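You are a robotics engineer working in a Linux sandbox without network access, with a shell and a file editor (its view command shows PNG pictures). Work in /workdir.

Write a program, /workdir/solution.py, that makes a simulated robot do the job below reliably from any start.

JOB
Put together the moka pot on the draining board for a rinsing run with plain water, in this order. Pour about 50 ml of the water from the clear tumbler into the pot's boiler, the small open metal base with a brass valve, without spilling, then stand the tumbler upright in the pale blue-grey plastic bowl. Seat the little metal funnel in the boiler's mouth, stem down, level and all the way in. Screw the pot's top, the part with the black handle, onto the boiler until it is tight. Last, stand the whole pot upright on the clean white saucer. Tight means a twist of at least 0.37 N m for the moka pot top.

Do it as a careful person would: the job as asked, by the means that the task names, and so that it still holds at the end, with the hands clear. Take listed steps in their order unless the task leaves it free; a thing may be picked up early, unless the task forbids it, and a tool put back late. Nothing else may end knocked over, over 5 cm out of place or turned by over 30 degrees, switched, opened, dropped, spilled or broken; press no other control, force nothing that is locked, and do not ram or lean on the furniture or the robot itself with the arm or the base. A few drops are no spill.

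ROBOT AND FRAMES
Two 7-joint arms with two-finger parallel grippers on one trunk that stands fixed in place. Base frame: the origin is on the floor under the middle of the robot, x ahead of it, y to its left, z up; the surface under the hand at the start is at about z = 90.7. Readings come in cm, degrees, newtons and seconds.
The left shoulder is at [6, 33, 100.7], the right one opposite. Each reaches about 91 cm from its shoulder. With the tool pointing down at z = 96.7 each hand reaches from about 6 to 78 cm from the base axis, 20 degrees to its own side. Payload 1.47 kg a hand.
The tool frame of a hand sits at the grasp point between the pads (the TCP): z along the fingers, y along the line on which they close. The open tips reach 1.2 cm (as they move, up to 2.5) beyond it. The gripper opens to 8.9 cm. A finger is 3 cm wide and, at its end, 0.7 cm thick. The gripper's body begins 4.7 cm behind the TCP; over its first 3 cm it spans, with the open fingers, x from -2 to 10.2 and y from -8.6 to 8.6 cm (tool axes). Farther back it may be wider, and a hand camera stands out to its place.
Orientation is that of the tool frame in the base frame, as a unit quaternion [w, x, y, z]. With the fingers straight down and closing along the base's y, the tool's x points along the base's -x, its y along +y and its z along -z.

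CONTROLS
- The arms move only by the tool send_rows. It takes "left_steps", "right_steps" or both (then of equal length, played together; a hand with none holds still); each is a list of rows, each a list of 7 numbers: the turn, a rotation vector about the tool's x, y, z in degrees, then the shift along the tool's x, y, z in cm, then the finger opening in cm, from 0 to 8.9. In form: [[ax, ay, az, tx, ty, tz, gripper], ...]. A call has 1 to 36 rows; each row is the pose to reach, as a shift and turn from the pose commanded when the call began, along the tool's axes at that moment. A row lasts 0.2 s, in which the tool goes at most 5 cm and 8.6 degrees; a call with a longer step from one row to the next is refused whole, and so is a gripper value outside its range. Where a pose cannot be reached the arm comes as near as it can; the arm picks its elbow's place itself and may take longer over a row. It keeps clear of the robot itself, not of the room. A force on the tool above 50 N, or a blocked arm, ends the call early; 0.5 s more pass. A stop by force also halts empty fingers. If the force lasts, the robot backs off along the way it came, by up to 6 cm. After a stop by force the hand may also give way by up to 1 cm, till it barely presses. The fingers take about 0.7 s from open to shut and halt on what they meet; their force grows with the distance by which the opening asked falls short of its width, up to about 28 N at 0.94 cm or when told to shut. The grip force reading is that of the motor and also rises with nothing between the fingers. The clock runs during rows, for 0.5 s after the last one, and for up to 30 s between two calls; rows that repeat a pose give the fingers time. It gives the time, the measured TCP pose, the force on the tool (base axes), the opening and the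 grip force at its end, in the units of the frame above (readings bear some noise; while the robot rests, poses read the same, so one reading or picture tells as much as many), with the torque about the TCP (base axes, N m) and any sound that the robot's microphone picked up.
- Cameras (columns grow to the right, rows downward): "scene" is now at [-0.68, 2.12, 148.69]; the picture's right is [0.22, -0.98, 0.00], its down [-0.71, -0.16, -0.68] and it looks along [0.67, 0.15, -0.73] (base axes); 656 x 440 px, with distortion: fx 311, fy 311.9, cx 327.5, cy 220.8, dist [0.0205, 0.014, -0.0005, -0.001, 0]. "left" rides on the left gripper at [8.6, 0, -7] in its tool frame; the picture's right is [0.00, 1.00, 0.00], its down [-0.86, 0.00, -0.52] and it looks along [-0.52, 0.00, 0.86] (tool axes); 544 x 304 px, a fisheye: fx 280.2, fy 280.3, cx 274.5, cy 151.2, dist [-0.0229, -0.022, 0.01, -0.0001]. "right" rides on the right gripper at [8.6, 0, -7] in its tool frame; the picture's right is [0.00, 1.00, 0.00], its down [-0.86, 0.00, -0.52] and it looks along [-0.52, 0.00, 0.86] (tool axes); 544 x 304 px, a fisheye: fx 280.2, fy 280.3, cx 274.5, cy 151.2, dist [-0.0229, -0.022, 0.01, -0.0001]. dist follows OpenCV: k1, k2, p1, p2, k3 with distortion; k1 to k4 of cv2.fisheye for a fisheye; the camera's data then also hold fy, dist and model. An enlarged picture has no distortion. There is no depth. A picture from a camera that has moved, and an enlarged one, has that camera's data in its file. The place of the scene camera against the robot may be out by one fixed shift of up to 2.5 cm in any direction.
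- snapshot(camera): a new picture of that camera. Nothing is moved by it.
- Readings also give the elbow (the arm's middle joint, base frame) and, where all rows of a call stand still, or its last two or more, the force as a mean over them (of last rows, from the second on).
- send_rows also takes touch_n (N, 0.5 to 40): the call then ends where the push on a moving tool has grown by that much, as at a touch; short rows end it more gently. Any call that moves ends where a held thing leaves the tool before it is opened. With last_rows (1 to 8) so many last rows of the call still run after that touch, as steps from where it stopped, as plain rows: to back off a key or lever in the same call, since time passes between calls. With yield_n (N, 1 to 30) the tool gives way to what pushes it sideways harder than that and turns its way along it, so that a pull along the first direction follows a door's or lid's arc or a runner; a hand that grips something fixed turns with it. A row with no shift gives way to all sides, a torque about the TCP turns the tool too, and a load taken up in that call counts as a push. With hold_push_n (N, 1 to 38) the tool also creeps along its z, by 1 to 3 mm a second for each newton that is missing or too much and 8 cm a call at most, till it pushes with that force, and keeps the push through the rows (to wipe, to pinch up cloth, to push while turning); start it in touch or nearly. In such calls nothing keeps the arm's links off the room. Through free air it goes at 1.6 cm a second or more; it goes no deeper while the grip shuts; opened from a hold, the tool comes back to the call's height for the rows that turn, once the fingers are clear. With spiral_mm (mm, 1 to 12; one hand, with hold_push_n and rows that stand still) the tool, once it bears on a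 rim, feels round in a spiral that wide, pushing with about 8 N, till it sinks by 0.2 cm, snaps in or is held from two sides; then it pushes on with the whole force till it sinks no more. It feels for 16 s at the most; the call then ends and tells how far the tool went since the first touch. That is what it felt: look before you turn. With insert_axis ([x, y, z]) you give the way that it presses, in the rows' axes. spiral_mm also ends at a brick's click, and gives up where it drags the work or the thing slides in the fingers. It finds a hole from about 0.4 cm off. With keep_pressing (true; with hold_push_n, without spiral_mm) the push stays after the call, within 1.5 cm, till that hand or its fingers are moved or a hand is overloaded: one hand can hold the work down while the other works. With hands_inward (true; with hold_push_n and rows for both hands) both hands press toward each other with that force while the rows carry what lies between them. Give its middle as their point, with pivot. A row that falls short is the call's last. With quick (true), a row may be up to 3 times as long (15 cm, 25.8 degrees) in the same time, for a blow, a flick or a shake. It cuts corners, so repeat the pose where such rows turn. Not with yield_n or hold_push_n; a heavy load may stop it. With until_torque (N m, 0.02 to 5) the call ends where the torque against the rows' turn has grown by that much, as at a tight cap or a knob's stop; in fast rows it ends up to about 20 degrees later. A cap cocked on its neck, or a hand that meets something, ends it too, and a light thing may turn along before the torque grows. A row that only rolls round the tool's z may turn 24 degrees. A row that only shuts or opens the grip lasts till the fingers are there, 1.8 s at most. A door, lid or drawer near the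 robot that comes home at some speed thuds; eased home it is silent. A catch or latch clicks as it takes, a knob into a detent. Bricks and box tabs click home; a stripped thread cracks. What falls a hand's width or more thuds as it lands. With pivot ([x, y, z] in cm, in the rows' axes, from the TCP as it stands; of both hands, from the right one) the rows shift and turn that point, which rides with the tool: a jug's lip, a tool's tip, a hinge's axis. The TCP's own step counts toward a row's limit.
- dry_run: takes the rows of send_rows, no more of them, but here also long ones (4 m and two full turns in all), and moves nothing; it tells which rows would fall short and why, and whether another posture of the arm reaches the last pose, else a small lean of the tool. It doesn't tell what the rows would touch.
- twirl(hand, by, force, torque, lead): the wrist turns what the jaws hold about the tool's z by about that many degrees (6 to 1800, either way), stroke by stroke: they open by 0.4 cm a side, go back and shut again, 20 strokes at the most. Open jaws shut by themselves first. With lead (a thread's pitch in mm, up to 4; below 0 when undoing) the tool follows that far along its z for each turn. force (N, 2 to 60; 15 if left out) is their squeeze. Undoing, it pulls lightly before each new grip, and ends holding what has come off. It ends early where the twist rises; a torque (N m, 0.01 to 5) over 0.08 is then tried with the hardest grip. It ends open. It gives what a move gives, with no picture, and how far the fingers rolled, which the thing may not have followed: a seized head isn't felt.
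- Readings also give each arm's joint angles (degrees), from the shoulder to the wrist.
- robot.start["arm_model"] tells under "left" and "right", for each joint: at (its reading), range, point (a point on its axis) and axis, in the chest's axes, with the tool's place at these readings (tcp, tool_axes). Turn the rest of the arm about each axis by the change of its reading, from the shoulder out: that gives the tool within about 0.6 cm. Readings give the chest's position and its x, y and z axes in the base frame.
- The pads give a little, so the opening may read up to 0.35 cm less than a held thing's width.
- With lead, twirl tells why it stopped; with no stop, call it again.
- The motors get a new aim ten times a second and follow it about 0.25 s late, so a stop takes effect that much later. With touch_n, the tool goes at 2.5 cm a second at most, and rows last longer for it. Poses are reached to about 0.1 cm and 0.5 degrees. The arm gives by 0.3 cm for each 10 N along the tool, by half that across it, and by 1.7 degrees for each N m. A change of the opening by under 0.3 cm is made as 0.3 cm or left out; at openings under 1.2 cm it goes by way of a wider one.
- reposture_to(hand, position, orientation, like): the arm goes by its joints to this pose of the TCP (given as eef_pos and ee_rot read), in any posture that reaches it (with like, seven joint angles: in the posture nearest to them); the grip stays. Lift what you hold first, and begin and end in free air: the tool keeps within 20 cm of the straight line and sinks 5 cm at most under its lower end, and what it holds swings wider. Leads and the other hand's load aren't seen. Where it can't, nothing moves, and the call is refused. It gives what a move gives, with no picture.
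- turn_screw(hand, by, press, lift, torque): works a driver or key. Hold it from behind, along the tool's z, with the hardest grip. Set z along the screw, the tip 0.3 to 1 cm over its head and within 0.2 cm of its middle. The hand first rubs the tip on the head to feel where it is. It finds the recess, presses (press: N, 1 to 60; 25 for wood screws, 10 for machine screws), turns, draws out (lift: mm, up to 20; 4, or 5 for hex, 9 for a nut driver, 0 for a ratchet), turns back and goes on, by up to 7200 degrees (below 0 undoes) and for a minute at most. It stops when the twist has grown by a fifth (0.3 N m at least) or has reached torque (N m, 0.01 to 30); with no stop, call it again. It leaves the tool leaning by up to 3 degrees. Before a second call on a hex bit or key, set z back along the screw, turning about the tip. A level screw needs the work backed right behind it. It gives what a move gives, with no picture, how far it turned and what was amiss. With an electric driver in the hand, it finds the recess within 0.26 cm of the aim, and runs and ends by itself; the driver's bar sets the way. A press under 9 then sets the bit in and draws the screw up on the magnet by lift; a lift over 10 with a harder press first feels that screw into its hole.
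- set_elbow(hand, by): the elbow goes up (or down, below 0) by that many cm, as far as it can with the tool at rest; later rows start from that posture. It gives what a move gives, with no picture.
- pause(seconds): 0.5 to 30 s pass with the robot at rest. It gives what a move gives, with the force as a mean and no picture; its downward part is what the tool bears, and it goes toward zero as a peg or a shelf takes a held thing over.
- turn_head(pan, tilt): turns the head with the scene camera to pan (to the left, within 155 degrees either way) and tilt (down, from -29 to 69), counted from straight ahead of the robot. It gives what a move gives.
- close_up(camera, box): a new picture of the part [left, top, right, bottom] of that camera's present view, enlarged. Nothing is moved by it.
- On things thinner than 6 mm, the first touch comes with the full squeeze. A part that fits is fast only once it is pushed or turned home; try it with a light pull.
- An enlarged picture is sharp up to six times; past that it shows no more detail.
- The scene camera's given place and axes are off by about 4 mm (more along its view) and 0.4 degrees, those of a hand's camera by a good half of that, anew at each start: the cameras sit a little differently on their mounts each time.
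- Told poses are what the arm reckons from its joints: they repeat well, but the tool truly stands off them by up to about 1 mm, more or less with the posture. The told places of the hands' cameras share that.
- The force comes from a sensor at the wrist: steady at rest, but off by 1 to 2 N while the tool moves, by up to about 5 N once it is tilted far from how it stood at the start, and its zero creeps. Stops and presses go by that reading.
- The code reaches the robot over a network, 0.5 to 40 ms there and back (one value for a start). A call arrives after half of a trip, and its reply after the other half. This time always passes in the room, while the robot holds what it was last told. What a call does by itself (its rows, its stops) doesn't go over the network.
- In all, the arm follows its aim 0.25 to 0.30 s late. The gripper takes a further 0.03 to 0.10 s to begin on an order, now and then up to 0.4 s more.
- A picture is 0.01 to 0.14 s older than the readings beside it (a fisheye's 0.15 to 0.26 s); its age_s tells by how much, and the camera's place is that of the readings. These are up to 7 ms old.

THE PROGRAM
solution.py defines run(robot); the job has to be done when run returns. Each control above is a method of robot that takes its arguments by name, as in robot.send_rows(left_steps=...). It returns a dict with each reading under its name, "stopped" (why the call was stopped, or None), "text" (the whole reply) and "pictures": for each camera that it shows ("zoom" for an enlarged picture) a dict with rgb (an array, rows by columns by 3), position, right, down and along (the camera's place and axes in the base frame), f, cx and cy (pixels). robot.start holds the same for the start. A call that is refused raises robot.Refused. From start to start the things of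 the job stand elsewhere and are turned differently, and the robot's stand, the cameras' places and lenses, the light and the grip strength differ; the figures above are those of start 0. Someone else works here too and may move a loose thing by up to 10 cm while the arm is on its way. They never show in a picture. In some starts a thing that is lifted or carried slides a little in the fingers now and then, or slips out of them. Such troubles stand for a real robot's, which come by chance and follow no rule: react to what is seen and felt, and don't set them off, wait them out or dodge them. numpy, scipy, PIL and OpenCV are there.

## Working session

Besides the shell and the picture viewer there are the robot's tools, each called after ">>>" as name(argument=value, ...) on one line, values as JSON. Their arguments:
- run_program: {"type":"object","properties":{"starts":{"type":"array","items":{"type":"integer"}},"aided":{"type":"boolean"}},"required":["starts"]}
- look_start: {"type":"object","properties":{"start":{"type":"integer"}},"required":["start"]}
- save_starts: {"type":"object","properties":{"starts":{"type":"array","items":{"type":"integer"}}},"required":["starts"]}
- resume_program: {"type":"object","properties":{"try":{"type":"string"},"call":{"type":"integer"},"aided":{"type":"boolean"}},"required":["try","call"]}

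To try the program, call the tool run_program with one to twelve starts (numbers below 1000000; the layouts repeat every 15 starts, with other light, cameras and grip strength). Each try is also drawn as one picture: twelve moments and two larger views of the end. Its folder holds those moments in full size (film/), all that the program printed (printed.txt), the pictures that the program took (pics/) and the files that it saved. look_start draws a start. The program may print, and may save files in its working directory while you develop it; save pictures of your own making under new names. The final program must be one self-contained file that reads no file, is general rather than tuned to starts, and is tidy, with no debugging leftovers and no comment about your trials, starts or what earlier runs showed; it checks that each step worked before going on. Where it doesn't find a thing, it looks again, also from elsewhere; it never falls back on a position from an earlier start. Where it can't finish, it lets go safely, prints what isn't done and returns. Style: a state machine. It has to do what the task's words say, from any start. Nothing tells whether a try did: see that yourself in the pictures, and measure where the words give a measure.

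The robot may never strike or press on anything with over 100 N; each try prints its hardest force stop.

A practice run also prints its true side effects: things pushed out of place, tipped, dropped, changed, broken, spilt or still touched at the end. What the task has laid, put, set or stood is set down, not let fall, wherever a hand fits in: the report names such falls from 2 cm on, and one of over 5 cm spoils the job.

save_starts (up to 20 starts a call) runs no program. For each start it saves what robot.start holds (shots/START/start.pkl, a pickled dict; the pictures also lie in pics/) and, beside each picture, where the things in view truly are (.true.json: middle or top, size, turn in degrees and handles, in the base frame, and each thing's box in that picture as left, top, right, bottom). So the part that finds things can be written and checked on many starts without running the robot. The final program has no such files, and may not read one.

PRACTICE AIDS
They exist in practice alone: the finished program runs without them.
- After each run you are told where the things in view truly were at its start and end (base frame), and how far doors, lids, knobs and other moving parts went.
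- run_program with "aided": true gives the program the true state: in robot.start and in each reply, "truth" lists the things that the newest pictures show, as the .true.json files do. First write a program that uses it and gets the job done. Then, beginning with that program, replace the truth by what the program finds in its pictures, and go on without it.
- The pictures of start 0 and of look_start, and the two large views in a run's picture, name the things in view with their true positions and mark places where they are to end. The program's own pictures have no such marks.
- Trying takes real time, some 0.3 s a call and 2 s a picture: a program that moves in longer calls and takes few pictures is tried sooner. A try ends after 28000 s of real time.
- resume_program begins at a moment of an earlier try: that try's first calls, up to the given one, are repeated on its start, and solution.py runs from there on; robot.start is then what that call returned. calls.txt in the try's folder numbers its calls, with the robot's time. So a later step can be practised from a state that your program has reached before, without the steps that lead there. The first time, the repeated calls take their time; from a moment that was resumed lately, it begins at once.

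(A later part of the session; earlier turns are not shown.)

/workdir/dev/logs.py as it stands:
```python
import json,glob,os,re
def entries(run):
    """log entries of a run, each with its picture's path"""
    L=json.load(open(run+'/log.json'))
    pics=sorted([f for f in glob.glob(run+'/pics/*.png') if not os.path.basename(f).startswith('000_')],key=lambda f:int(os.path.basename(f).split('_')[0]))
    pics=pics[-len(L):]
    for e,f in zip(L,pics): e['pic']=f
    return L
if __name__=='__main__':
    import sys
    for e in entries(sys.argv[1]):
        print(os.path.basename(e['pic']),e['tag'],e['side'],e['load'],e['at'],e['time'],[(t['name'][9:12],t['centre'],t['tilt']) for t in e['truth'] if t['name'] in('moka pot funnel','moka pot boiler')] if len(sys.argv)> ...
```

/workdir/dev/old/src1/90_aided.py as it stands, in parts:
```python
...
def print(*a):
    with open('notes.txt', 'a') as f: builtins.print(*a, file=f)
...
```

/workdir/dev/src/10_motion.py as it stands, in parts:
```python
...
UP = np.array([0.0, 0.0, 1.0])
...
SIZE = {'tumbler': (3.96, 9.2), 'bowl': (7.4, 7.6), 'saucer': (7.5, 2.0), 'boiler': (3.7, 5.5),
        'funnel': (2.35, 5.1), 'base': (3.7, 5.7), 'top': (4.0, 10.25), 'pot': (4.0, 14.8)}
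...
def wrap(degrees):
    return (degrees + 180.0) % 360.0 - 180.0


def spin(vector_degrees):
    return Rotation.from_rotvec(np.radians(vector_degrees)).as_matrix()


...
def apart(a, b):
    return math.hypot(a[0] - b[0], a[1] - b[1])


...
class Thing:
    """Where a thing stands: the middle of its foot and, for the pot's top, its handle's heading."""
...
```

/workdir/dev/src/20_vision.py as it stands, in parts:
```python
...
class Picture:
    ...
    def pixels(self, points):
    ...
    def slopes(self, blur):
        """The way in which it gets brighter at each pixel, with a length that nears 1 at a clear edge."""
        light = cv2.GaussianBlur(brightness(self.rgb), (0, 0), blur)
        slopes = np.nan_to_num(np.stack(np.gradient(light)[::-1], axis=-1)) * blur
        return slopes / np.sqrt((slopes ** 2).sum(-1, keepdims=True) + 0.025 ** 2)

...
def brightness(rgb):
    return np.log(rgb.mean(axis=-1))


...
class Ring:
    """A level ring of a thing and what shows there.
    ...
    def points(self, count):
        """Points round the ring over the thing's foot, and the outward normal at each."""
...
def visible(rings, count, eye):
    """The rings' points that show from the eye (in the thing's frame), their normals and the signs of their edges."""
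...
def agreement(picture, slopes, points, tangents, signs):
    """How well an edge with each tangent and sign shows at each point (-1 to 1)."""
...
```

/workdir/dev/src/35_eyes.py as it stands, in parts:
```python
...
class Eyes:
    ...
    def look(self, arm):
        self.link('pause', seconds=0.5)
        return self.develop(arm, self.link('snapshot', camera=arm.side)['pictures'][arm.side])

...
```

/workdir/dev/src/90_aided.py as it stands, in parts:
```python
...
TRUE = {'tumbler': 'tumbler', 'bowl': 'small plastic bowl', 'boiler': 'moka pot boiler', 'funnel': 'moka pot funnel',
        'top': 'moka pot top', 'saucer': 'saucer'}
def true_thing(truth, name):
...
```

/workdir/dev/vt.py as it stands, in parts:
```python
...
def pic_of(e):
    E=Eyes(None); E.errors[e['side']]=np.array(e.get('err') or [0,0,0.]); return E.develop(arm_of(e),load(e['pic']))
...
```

>>> run_program(starts=[18,22,26,42], aided=true)

```text
start 18: the program ran to its end; ended at 194 s after 159 calls; force stops 0; side effects: none; picture: runs/032_start18/film.png
truly, at the start (base frame, cm): tumbler middle [46.5, 27.2, 95.0], turned 168.0 degrees; moka pot boiler middle [42.3, 5.7, 93.3], turned 52.0 degrees; moka pot funnel middle [36.6, 18.7, 93.0], turned -149.0 degrees; moka boiler top [42.3, 5.7, 90.9], turned 52.0 degrees; saucer middle [44.6, -20.9, 91.7], turned -177.0 degrees; moka pot lid middle [56.0, 1.0, 98.2], turned to -0.0 degrees (shut 0.0, open 110.0); moka pot top middle [56.0, -0.3, 94.0], turned -90.0 degrees; thirteenth curtain ring middle [23.2, 33.8, 83.7], slid to -0.0 (shut 0.0, open 55.2); twelfth curtain ring middle [23.2, 38.9, 83.7], slid to 0.0 (shut 0.0, open 50.9); eleventh curtain ring middle [23.2, 43.5, 83.7], slid to -0.0 (shut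 0.0, open 47.1)
truly, at the end (base frame, cm): tumbler middle [46.5, 27.2, 95.0], turned 168.0 degrees; moka pot boiler middle [42.3, 5.7, 93.3], turned 52.0 degrees; suds bowl top [68.1, 26.2, 90.8], turned 24.0 degrees; moka pot funnel middle [46.3, -3.4, 92.1], turned -140.0 degrees; moka boiler top [42.3, 5.7, 90.9], turned 52.0 degrees; saucer middle [44.6, -20.9, 91.7], turned -177.0 degrees; moka pot lid middle [56.4, 2.9, 98.2], turned to -0.0 degrees (shut 0.0, open 110.0); moka pot top middle [56.0, 1.7, 94.0], turned -110.0 degrees
truly, parts that move: moka pot lid turns from 0 (shut) to 110 (open) degrees: -0 at the start, -0 to -0 on the way, -0 at the end; thirteenth curtain ring slides from 0 (shut) to 552 (open) mm: -0 at the start, -0 to -0 on the way, -0 at the end; twelfth curtain ring slides from 0 (shut) to 509 (open) mm: 0 at the start, 0 to 0 on the way, 0 at the end; eleventh curtain ring slides from 0 (shut) to 471 (open) mm: -0 at the start, -0 to -0 on the way, -0 at the end; tenth curtain ring slides from 0 (shut) to 397 (open) mm: -0 at the start, -0 to -0 on the way, -0 at the end; ninth curtain ring slides from 0 (shut) to 348 (open) mm: 0 at the start, 0 to 0 on the way, 0 at the end; eighth curtain ring slides from 0 (shut) to 295 (open) mm: -0 at the start, -0 to -0 on the way, -0 at the end; seventh curtain ring slides from 0 (shut) to 252 (open) mm: -0 at the start, -0 to -0 on the way, -0 at the end

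start 22: the program ran to its end; ended at 94 s after 67 calls; force stops 0; side effects: moka lid is still touched; picture: runs/032_start22/film.png
truly, at the start (base frame, cm): tumbler middle [40.8, 30.0, 95.0], turned -163.0 degrees; moka pot boiler middle [39.3, 17.8, 93.2], turned 41.0 degrees; moka pot funnel middle [50.0, 11.6, 93.0], turned 103.0 degrees; moka boiler top [39.3, 17.8, 90.9], turned 41.0 degrees; saucer middle [46.1, -21.0, 91.7], turned 15.0 degrees; moka pot lid middle [56.0, 1.9, 98.2], turned to -0.0 degrees (shut 0.0, open 110.0); moka pot top middle [56.0, 0.6, 94.0], turned -90.0 degrees; thirteenth curtain ring middle [23.2, 33.8, 83.7], slid to -0.0 (shut 0.0, open 55.2)
truly, at the end (base frame, cm): tumbler middle [40.8, 30.0, 95.0], turned -163.0 degrees; moka pot boiler middle [39.3, 17.8, 93.2], turned 41.0 degrees; moka pot funnel middle [50.0, 11.6, 93.0], turned 103.0 degrees; moka boiler top [39.3, 17.8, 90.9], turned 41.0 degrees; saucer middle [46.1, -21.0, 91.7], turned 15.0 degrees; moka pot lid middle [55.5, 1.8, 98.6], turned to -0.0 degrees (shut 0.0, open 110.0); moka pot top middle [56.2, 0.6, 94.4], turned -90.0 degrees; mesh basket middle [75.0, -12.1, 98.3], turned -90.0 degrees; small plastic bowl middle [64.7, 29.1, 94.2], turned 6.0 degrees; splatter screen middle [82.6, -9.9, 112.4], turned -90.0 degrees; eleventh curtain ring middle [23.2, 43.5, 83.7], slid to -0.0 (shut 0.0, open 47.1); twelfth curtain ring middle [23.2, 38.9, 83.7], slid to 0.0 (shut 0.0, open 50.9); dishwasher start key middle [25.4, 8.7, 73.5], slid to -0.0 (shut 0.0, open 0.2); thirteenth curtain ring middle [23.2, 33.8, 83.7], slid to -0.0 (shut 0.0, open 55.2)
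truly, parts that move: moka pot lid turns from 0 (shut) to 110 (open) degrees: -0 at the start, -0 to -0 on the way, -0 at the end; thirteenth curtain ring slides from 0 (shut) to 552 (open) mm: -0 at the start, -0 to -0 on the way, -0 at the end; tenth curtain ring slides from 0 (shut) to 397 (open) mm: -0 at the start, -0 to -0 on the way, -0 at the end; eleventh curtain ring slides from 0 (shut) to 471 (open) mm: -0 at the start, -0 to -0 on the way, -0 at the end; ninth curtain ring slides from 0 (shut) to 348 (open) mm: 0 at the start, 0 to 0 on the way, 0 at the end; twelfth curtain ring slides from 0 (shut) to 509 (open) mm: 0 at the start, 0 to 0 on the way, 0 at the end; eighth curtain ring slides from 0 (shut) to 295 (open) mm: -0 at the start, -0 to -0 on the way, -0 at the end; seventh curtain ring slides from 0 (shut) to 252 (open) mm: -0 at the start, -0 to -0 on the way, -0 at the end
Trouble('the top slipped out of the fingers')

start 26: the program ran to its end; ended at 139 s after 113 calls; force stops 0; side effects: none; picture: runs/032_start26/film.png
truly, at the start (base frame, cm): tumbler middle [50.5, 38.6, 94.9], turned -95.0 degrees; moka pot boiler middle [47.7, 12.9, 93.3], turned 5.0 degrees; moka pot funnel middle [42.0, 0.2, 93.1], turned -73.0 degrees; moka boiler top [47.7, 12.9, 90.9], turned 5.0 degrees; saucer middle [59.8, -17.7, 91.7], turned -110.0 degrees; moka pot lid middle [61.0, 4.7, 98.2], turned to -0.0 degrees (shut 0.0, open 110.0); moka pot top middle [61.0, 3.4, 94.0], turned -90.0 degrees; thirteenth curtain ring middle [28.2, 38.8, 83.7], slid to -0.0 (shut 0.0, open 55.2)
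truly, at the end (base frame, cm): tumbler middle [50.5, 38.6, 94.9], turned -95.0 degrees; moka pot boiler middle [47.7, 12.9, 93.3], turned 5.0 degrees; moka pot funnel middle [41.2, -9.4, 92.2], turned -35.0 degrees; moka boiler top [47.7, 12.9, 90.9], turned 5.0 degrees; saucer middle [59.8, -17.7, 91.7], turned -110.0 degrees; moka pot lid middle [61.3, 9.3, 98.2], turned to -0.0 degrees (shut 0.0, open 110.0); moka pot top middle [61.2, 8.1, 94.0], turned -94.0 degrees; dishwasher programme dial middle [29.7, -13.7, 72.9], turned to 0.0 degrees (shut 0.0, open 180.0); small plastic bowl middle [72.0, 21.1, 94.2], turned 44.0 degrees; eleventh curtain ring middle [28.2, 48.5, 83.7], slid to -0.0 (shut 0.0, open 47.1); twelfth curtain ring middle [28.2, 43.9, 83.7], slid to 0.0 (shut 0.0, open 50.9); tenth curtain ring middle [28.2, 56.7, 83.8], slid to -0.0 (shut 0.0, open 39.7); thirteenth curtain ring middle [28.2, 38.8, 83.7], slid to -0.0 (shut 0.0, open 55.2); dishwasher power key middle [30.4, 25.8, 72.9], slid to -0.0 (shut 0.0, open 0.2); ninth curtain ring middle [28.2, 62.4, 83.8], slid to 0.0 (shut 0.0, open 34.8); mesh basket middle [80.0, -9.3, 98.3], turned -90.0 degrees
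truly, parts that move: moka pot lid turns from 0 (shut) to 110 (open) degrees: -0 at the start, -0 to -0 on the way, -0 at the end; thirteenth curtain ring slides from 0 (shut) to 552 (open) mm: -0 at the start, -0 to -0 on the way, -0 at the end; eleventh curtain ring slides from 0 (shut) to 471 (open) mm: -0 at the start, -0 to -0 on the way, -0 at the end; twelfth curtain ring slides from 0 (shut) to 509 (open) mm: 0 at the start, 0 to 0 on the way, 0 at the end; tenth curtain ring slides from 0 (shut) to 397 (open) mm: -0 at the start, -0 to -0 on the way, -0 at the end; ninth curtain ring slides from 0 (shut) to 348 (open) mm: 0 at the start, 0 to 0 on the way, 0 at the end; eighth curtain ring slides from 0 (shut) to 295 (open) mm: -0 at the start, -0 to -0 on the way, -0 at the end; seventh curtain ring slides from 0 (shut) to 252 (open) mm: -0 at the start, -0 to -0 on the way, -0 at the end
Trouble('the funnel has been moved')

start 42: the program ran to its end; ended at 194 s after 157 calls; force stops 0; side effects: none; picture: runs/032_start42/film.png
truly, at the start (base frame, cm): tumbler middle [42.2, 30.9, 95.0], turned -177.0 degrees; moka pot boiler middle [51.5, 8.3, 93.3], turned -118.0 degrees; moka pot funnel middle [49.4, -4.1, 93.1], turned -114.0 degrees; moka boiler top [51.6, 8.3, 90.9], turned -118.0 degrees; saucer middle [53.2, -25.6, 91.7], turned 41.0 degrees; moka pot lid middle [58.2, -6.9, 98.3], turned to -0.0 degrees (shut 0.0, open 110.0); moka pot top middle [58.2, -8.2, 94.1], turned -90.0 degrees
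truly, at the end (base frame, cm): tumbler middle [42.2, 30.9, 95.0], turned -177.0 degrees; moka pot boiler middle [51.5, 8.3, 93.3], turned -118.0 degrees; suds bowl top [69.5, 30.7, 90.8], turned -47.0 degrees; moka pot funnel middle [60.7, -3.4, 92.1], turned -5.0 degrees; moka boiler top [51.6, 8.3, 90.9], turned -118.0 degrees; saucer middle [53.2, -25.6, 91.7], turned 41.0 degrees; moka pot lid middle [42.3, -5.9, 98.3], turned to -0.0 degrees (shut 0.0, open 110.0); moka pot top middle [42.5, -7.1, 94.1], turned -80.0 degrees
truly, parts that move: moka pot lid turns from 0 (shut) to 110 (open) degrees: -0 at the start, -0 to -0 on the way, -0 at the end; tenth curtain ring slides from 0 (shut) to 397 (open) mm: -0 at the start, -0 to -0 on the way, -0 at the end; eleventh curtain ring slides from 0 (shut) to 471 (open) mm: -0 at the start, -0 to -0 on the way, -0 at the end; ninth curtain ring slides from 0 (shut) to 348 (open) mm: 0 at the start, 0 to 0 on the way, 0 at the end; twelfth curtain ring slides from 0 (shut) to 509 (open) mm: 0 at the start, 0 to 0 on the way, 0 at the end; eighth curtain ring slides from 0 (shut) to 295 (open) mm: -0 at the start, -0 to -0 on the way, -0 at the end; thirteenth curtain ring slides from 0 (shut) to 552 (open) mm: -0 at the start, -0 to -0 on the way, -0 at the end; seventh curtain ring slides from 0 (shut) to 252 (open) mm: -0 at the start, -0 to -0 on the way, -0 at the end
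```

```bash
cd /workdir/dev; grep -h "^funnel\|^top" ../runs/032_*/notes.txt | cut -c1-260; cat > /tmp/v2.py <<'E'
exec(open('/workdir/dev/vt.py').read())
ims=[]
for run in ('032_start18','032_start42'):
    E=entries('/workdir/runs/'+run)
    for i,e in enumerate(E):
        if e['tag']=='close funnel' and e['kind']=='close_up': ims.append(cv2.resize(np.array(Image.open(e['pic']).convert('RGB')),(400,400)))
    print([(i,e['tag'][:8],e['kind'][0]) for i,e in enumerate(E) if 'funnel' in e['tag'] and e['tag'][0] in 'fc' or e['tag']=='survey'])
Image.fromarray(np.vstack([np.hstack(ims[i:i+2]) for i in range(0,4,2)])).save('/tmp/o.png')
E
python3 /tmp/v2.py
```

```text
top [{'name': 'moka pot top', 'centre': [56.0, 1.7, 94.0], 'size': [9.8, 7.0, 6.9], 'yaw': -110.0, 'tilt': 0, 'foot_top_z': [90.5, 97.5]}]
funnel [{'name': 'moka pot funnel', 'centre': [46.3, -3.4, 92.1], 'size': [4.7, 4.5, 5.1], 'yaw': -140.0, 'tilt': 61, 'foot_top_z': [88.3, 96.0]}]
top [{'name': 'moka pot top', 'centre': [61.2, 8.1, 94.0], 'size': [9.8, 7.0, 6.9], 'yaw': -94.0, 'tilt': 0, 'foot_top_z': [90.5, 97.5]}]
top [{'name': 'moka pot top', 'centre': [42.5, -7.1, 94.1], 'size': [9.8, 7.0, 6.9], 'yaw': -80.0, 'tilt': 0, 'foot_top_z': [90.6, 97.6]}]
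funnel [{'name': 'moka pot funnel', 'centre': [60.7, -3.4, 92.1], 'size': [4.7, 4.5, 5.1], 'yaw': -5.0, 'tilt': 62, 'foot_top_z': [88.5, 95.8]}]
[(0, 'survey', 's'), (1, 'survey', 's'), (2, 'survey', 'c'), (3, 'survey', 'c'), (4, 'survey', 's'), (5, 'survey', 's'), (6, 'survey', 'c'), (7, 'survey', 'c'), (30, 'confirm ', 's'), (33, 'fallen f', 's'), (34, 'fallen f', 's'), (35, 'fallen f', 's'), (36, 'close fu', 's'), (37, 'close fu', 'c'), (38, 'close fu', 's'), (39, 'close fu', 'c'), (40, 'survey', 's'), (41, 'survey', 's'), (42, 'survey', 'c'), (43, 'survey', 'c'), (44, 'survey', 's'), (45, 'survey', 's'), (46, 'survey', 'c'), (47, 'survey', 'c')]
[(0, 'survey', 's'), (1, 'survey', 's'), (2, 'survey', 'c'), (3, 'survey', 'c'), (4, 'survey', 's'), (5, 'survey', 's'), (6, 'survey', 'c'), (7, 'survey', 'c'), (30, 'confirm ', 's'), (33, 'fallen f', 's'), (34, 'fallen f', 's'), (35, 'fallen f', 's'), (36, 'close fu', 's'), (37, 'close fu', 'c'), (38, 'close fu', 's'), (39, 'close fu', 'c'), (40, 'survey', 's'), (41, 'survey', 's'), (42, 'survey', 'c'), (43, 'survey', 'c'), (44, 'survey', 's'), (45, 'survey', 's'), (46, 'survey', 'c'), (47, 'survey', 'c')]
```

View /tmp/o.png

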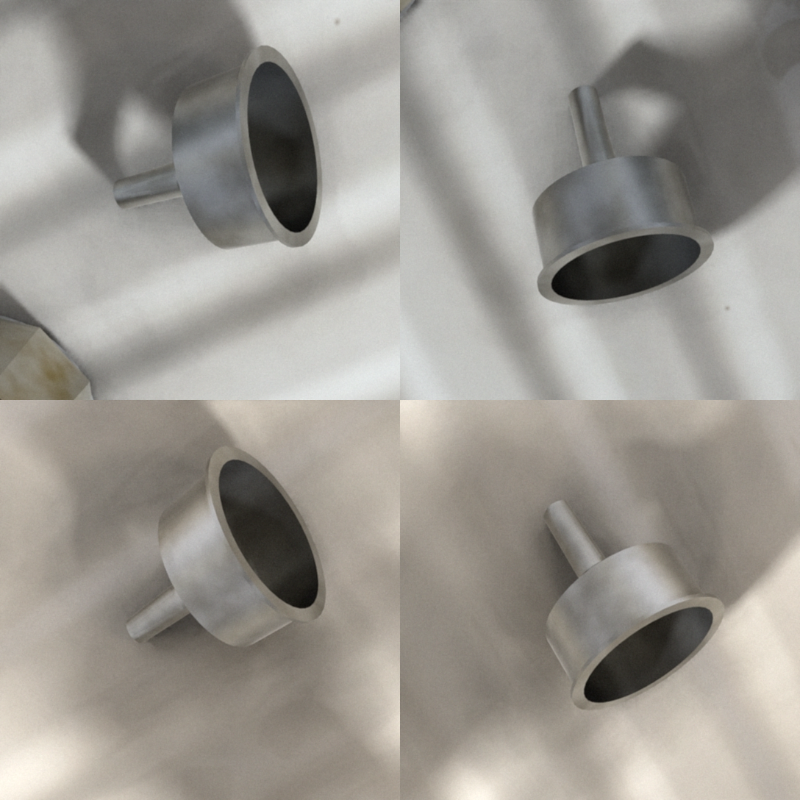

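```bash
cd /workdir/dev; cat > /tmp/f1.py <<'E'
exec(open('/workdir/dev/vt.py').read())
REST={'funnel':(62.0,0.31),'top':(84.0,2.75)}
LYING={'funnel':[Ring('rise',1.96,5.1),Ring('edge',2.31,5.05),Ring('edge',2.07,3.05,facing=(0.1,1.0)),Ring('dark',0.9,5.1)],
 'top':[Ring('edge',3.6,7.0,facing=(0.1,1.0)),Ring('edge',2.76,0.0,facing=(0.1,1.0)),Ring('edge',2.78,1.3,facing=(0.1,1.0)),Ring('dark',0.3,9.5)]}
SIDES={'funnel':[(0.35,0.2,0.35,1.6),(2.07,3.1,2.07,4.6)],'top':[(2.55,1.8,3.55,6.7),(2.76,0.1,2.76,1.2),(0.55,8.7,0.95,10.0),(3.2,7.15,1.0,8.1)]}
def model(name):
    rings=[r for r in LYING[name] if r.shows!='dark']
    p,n,s=visible(rings,14,np.array([-1.,0,0])); t=np.cross(UP,n)
    for r0,h0,r1,h1 in SIDES[name]:
        for side in (-1,1):
            a,b=np.array([0,side*r0,h0]),np.array([0,side*r1,h1]); k=max(2,round(np.linalg.norm(b-a)/.7))
            p=np.vstack([p,np.linspace(a,b,k)]); t=np.vstack([t,np.tile(b-a,(k,1))]); s=np.r_[s,np.zeros(k)]
    return p,t,s
def lying(name,tr):
    tilt,z=REST[name]
    feet=np.column_stack([tr[:,:2],90.57-0.0075*tr[:,1]+z])
    return feet, spin(tr[:,2:]*UP)@spin([0,tilt,0])
def find(pics,name,near,within,count=60000,dark=0.3):
    p,t,s=model(name); rng=np.random.default_rng(0)
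    d=np.vstack([r.points(5)[0] for r in LYING[name] if r.shows=='dark'])
    mid=np.array([0,0,4.0])
    trials=rng.uniform([*(near-within),-180],[*(near+within),180],(count,3))
    tones=[]
    for pic in pics:
        l=brightness(pic.rgb); tones.append(np.nan_to_num(np.clip((np.nanmedian(l)-l-.3)/.5,0,1)).astype(np.float32))
    for blur,step in ((2.5,.3),(1.8,.15),(1.2,.07),(1.0,0)):
        sl=[pic.slopes(blur) for pic in pics]; sc=[]
        for ch in np.array_split(trials,max(1,len(trials)//10000)):
            feet,ax=lying(name,ch); T=ax.transpose(0,2,1); feet[:,:2]-=(mid@T)[:,:2]
            sc.append(np.mean([(1-dark)*agreement(pic,sp,feet[:,None]+p@T,t@T,s).mean(1)+dark*cv2.remap(tn,pic.pixels(feet[:,None]+d@T).astype(np.float32),None,cv2.INTER_LINEAR).mean(1) for pic,sp,tn in zip(pics,sl,tones)],axis=0))
        sc=np.concatenate(sc); o=np.argsort(-sc)
        if not step: break
        trials=np.repeat(trials[o[:400]],15,0)+rng.normal(size=(6000,3))*step*np.array([1,1,20])
    b=trials[o[0]]; far=[i for i in o if apart(trials[i],b)>3 or abs(wrap(trials[i][2]-b[2]))>40]
    feet,ax=lying(name,b[None]); feet[0,:2]-=(ax[0]@mid)[:2]
    return sc[o[0]],b,(sc[far[0]],trials[far[0]]) if far else None,feet[0],ax[0]
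def overviews(run):
    E=entries('/workdir/runs/'+run); out=[]
    idx=[i for i,e in enumerate(E) if e['tag']=='survey' and e['kind']=='snapshot' and e['opening']<1]
    for i in idx:
        a,b=pic_of(E[i+1]),pic_of(E[i]); a.rgb=np.where(np.isnan(a.rgb),b.rgb,a.rgb); out.append(a)
    return [out[i:i+2] for i in range(0,len(out)-1,2)]
if __name__=='__main__':
  for run,name,near,true in (('030_start70','funnel',(39.3,-15.1),(39.3,-26.2)),('032_start18','funnel',(47,0),(46.3,-3.4)),('032_start42','funnel',(55,-3),(60.7,-3.4)),('024_start51','top',(55,-8),(49.3,-8.1))):
    for k,pics in enumerate(overviews(run)[:4]):
        t0=time.time(); r=find(pics,name,np.array(near),16.)
        print(run,k,'%.2f'%r[0],r[1],'second',r[2] and ('%.2f'%r[2][0],r[2][1]),'true',true,'%.1fs'%(time.time()-t0))
E
python3 /tmp/f1.py
```

```text
030_start70 0 0.51 [ 40.28 -16.76 108.7 ] second None true (39.3, -26.2) 1.9s
030_start70 1 0.66 [ 39.13 -24.84  90.92] second None true (39.3, -26.2) 2.0s
030_start70 2 0.63 [ 39.07 -24.79  90.4 ] second None true (39.3, -26.2) 1.8s
030_start70 3 0.64 [ 39.15 -24.57  93.41] second None true (39.3, -26.2) 1.9s
032_start18 0 0.60 [ 42.31   7.73 -89.05] second None true (46.3, -3.4) 2.0s
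032_start18 1 0.60 [ 42.5    7.75 -86.84] second ('0.58', array([  43.24,    7.62, -126.91])) true (46.3, -3.4) 2.0s
032_start42 0 0.61 [  52.87   10.25 -126.2 ] second ('0.59', array([  52.81,    8.61, -173.06])) true (60.7, -3.4) 1.9s
032_start42 1 0.60 [  53.05   10.34 -115.67] second None true (60.7, -3.4) 1.9s
024_start51 0 0.47 [ 53.8    3.72 101.53] second ('0.47', array([48.91,  3.87, 78.34])) true (49.3, -8.1) 1.7s
024_start51 1 0.56 [ 49.5   -7.1  145.88] second None true (49.3, -8.1) 2.0s
024_start51 2 0.52 [ 49.59  -6.81 147.3 ] second ('0.50', array([49.72,  4.59, 78.36])) true (49.3, -8.1) 2.1s
```

```bash
cd /workdir/dev; python3 - <<'E'
s=open('/tmp/f1.py').read()
s=s.replace("def find(pics,name,near,within,","def find(pics,name,near,within,others,")
s=s.replace("sc=np.concatenate(sc); o=","sc=np.concatenate(sc)\n        for o_ in others: sc[np.linalg.norm(trials[:,:2]-o_.foot[:2],axis=1)<SIZE[o_.name][0]+1]=-1\n        o=")
s=s.replace("        t0=time.time(); r=find(pics,name,np.array(near),16.)","""        E=entries('/workdir/runs/'+run); T=sum([e['truth'] or [] for e in E[::-1]],[])[::-1]; oth=[t for t in (true_thing(T,n) for n in TRUE if n!=name) if t]
        t0=time.time(); r=find(pics,name,np.array(near),16.,oth)
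        r2=find(pics,name,np.array(near),16.,oth+[Thing('top',np.array([*true,90.]))]); print('   without','%.2f'%r2[0],r2[1])""")
open('/tmp/f1.py','w').write(s)
E
python3 /tmp/f1.py
```

```text
   without 0.51 [ 40.23 -16.77 108.86]
030_start70 0 0.51 [ 40.29 -16.76 109.27] second None true (39.3, -26.2) 2.7s
   without 0.42 [ 26.14 -14.89 176.5 ]
030_start70 1 0.66 [ 39.13 -24.84  90.92] second None true (39.3, -26.2) 3.0s
   without 0.40 [  51.06  -19.92 -117.49]
030_start70 2 0.63 [ 39.08 -24.74  90.42] second None true (39.3, -26.2) 3.4s
   without 0.36 [  51.35  -19.85 -122.38]
030_start70 3 0.64 [ 39.15 -24.62  93.78] second None true (39.3, -26.2) 3.4s
   without 0.31 [ 57.27  -3.78 143.  ]
032_start18 0 0.31 [ 57.29  -3.82 142.95] second ('0.29', array([ 55.89,  -2.27, -59.01])) true (46.3, -3.4) 3.4s
   without 0.38 [  56.24   -2.09 -158.49]
032_start18 1 0.50 [ 46.3   -4.54 -98.98] second ('0.42', array([  46.64,   -4.73, -157.35])) true (46.3, -3.4) 4.0s
   without 0.59 [ 50.49  -5.3  117.15]
032_start42 0 0.59 [ 50.57  -5.35 118.5 ] second ('0.57', array([  50.5 ,   -2.69, -117.66])) true (60.7, -3.4) 3.6s
   without 0.34 [ 45.81 -19.56 -17.62]
032_start42 1 0.41 [ 61.27  -4.53 -88.94] second ('0.36', array([ 46.06, -19.69, -25.03])) true (60.7, -3.4) 3.6s
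   without 0.47 [ 53.8    3.71 101.95]
024_start51 0 0.47 [ 53.8    3.73 101.52] second ('0.46', array([48.94,  2.18, 75.8 ])) true (49.3, -8.1) 3.8s
   without 0.42 [49.24  3.37 88.57]
024_start51 1 0.56 [ 49.54  -7.04 146.1 ] second None true (49.3, -8.1) 3.5s
   without 0.43 [48.97  3.1  46.07]
024_start51 2 0.52 [ 49.6   -6.78 148.21] second ('0.43', array([48.98,  2.99, 46.56])) true (49.3, -8.1) 3.8s
```

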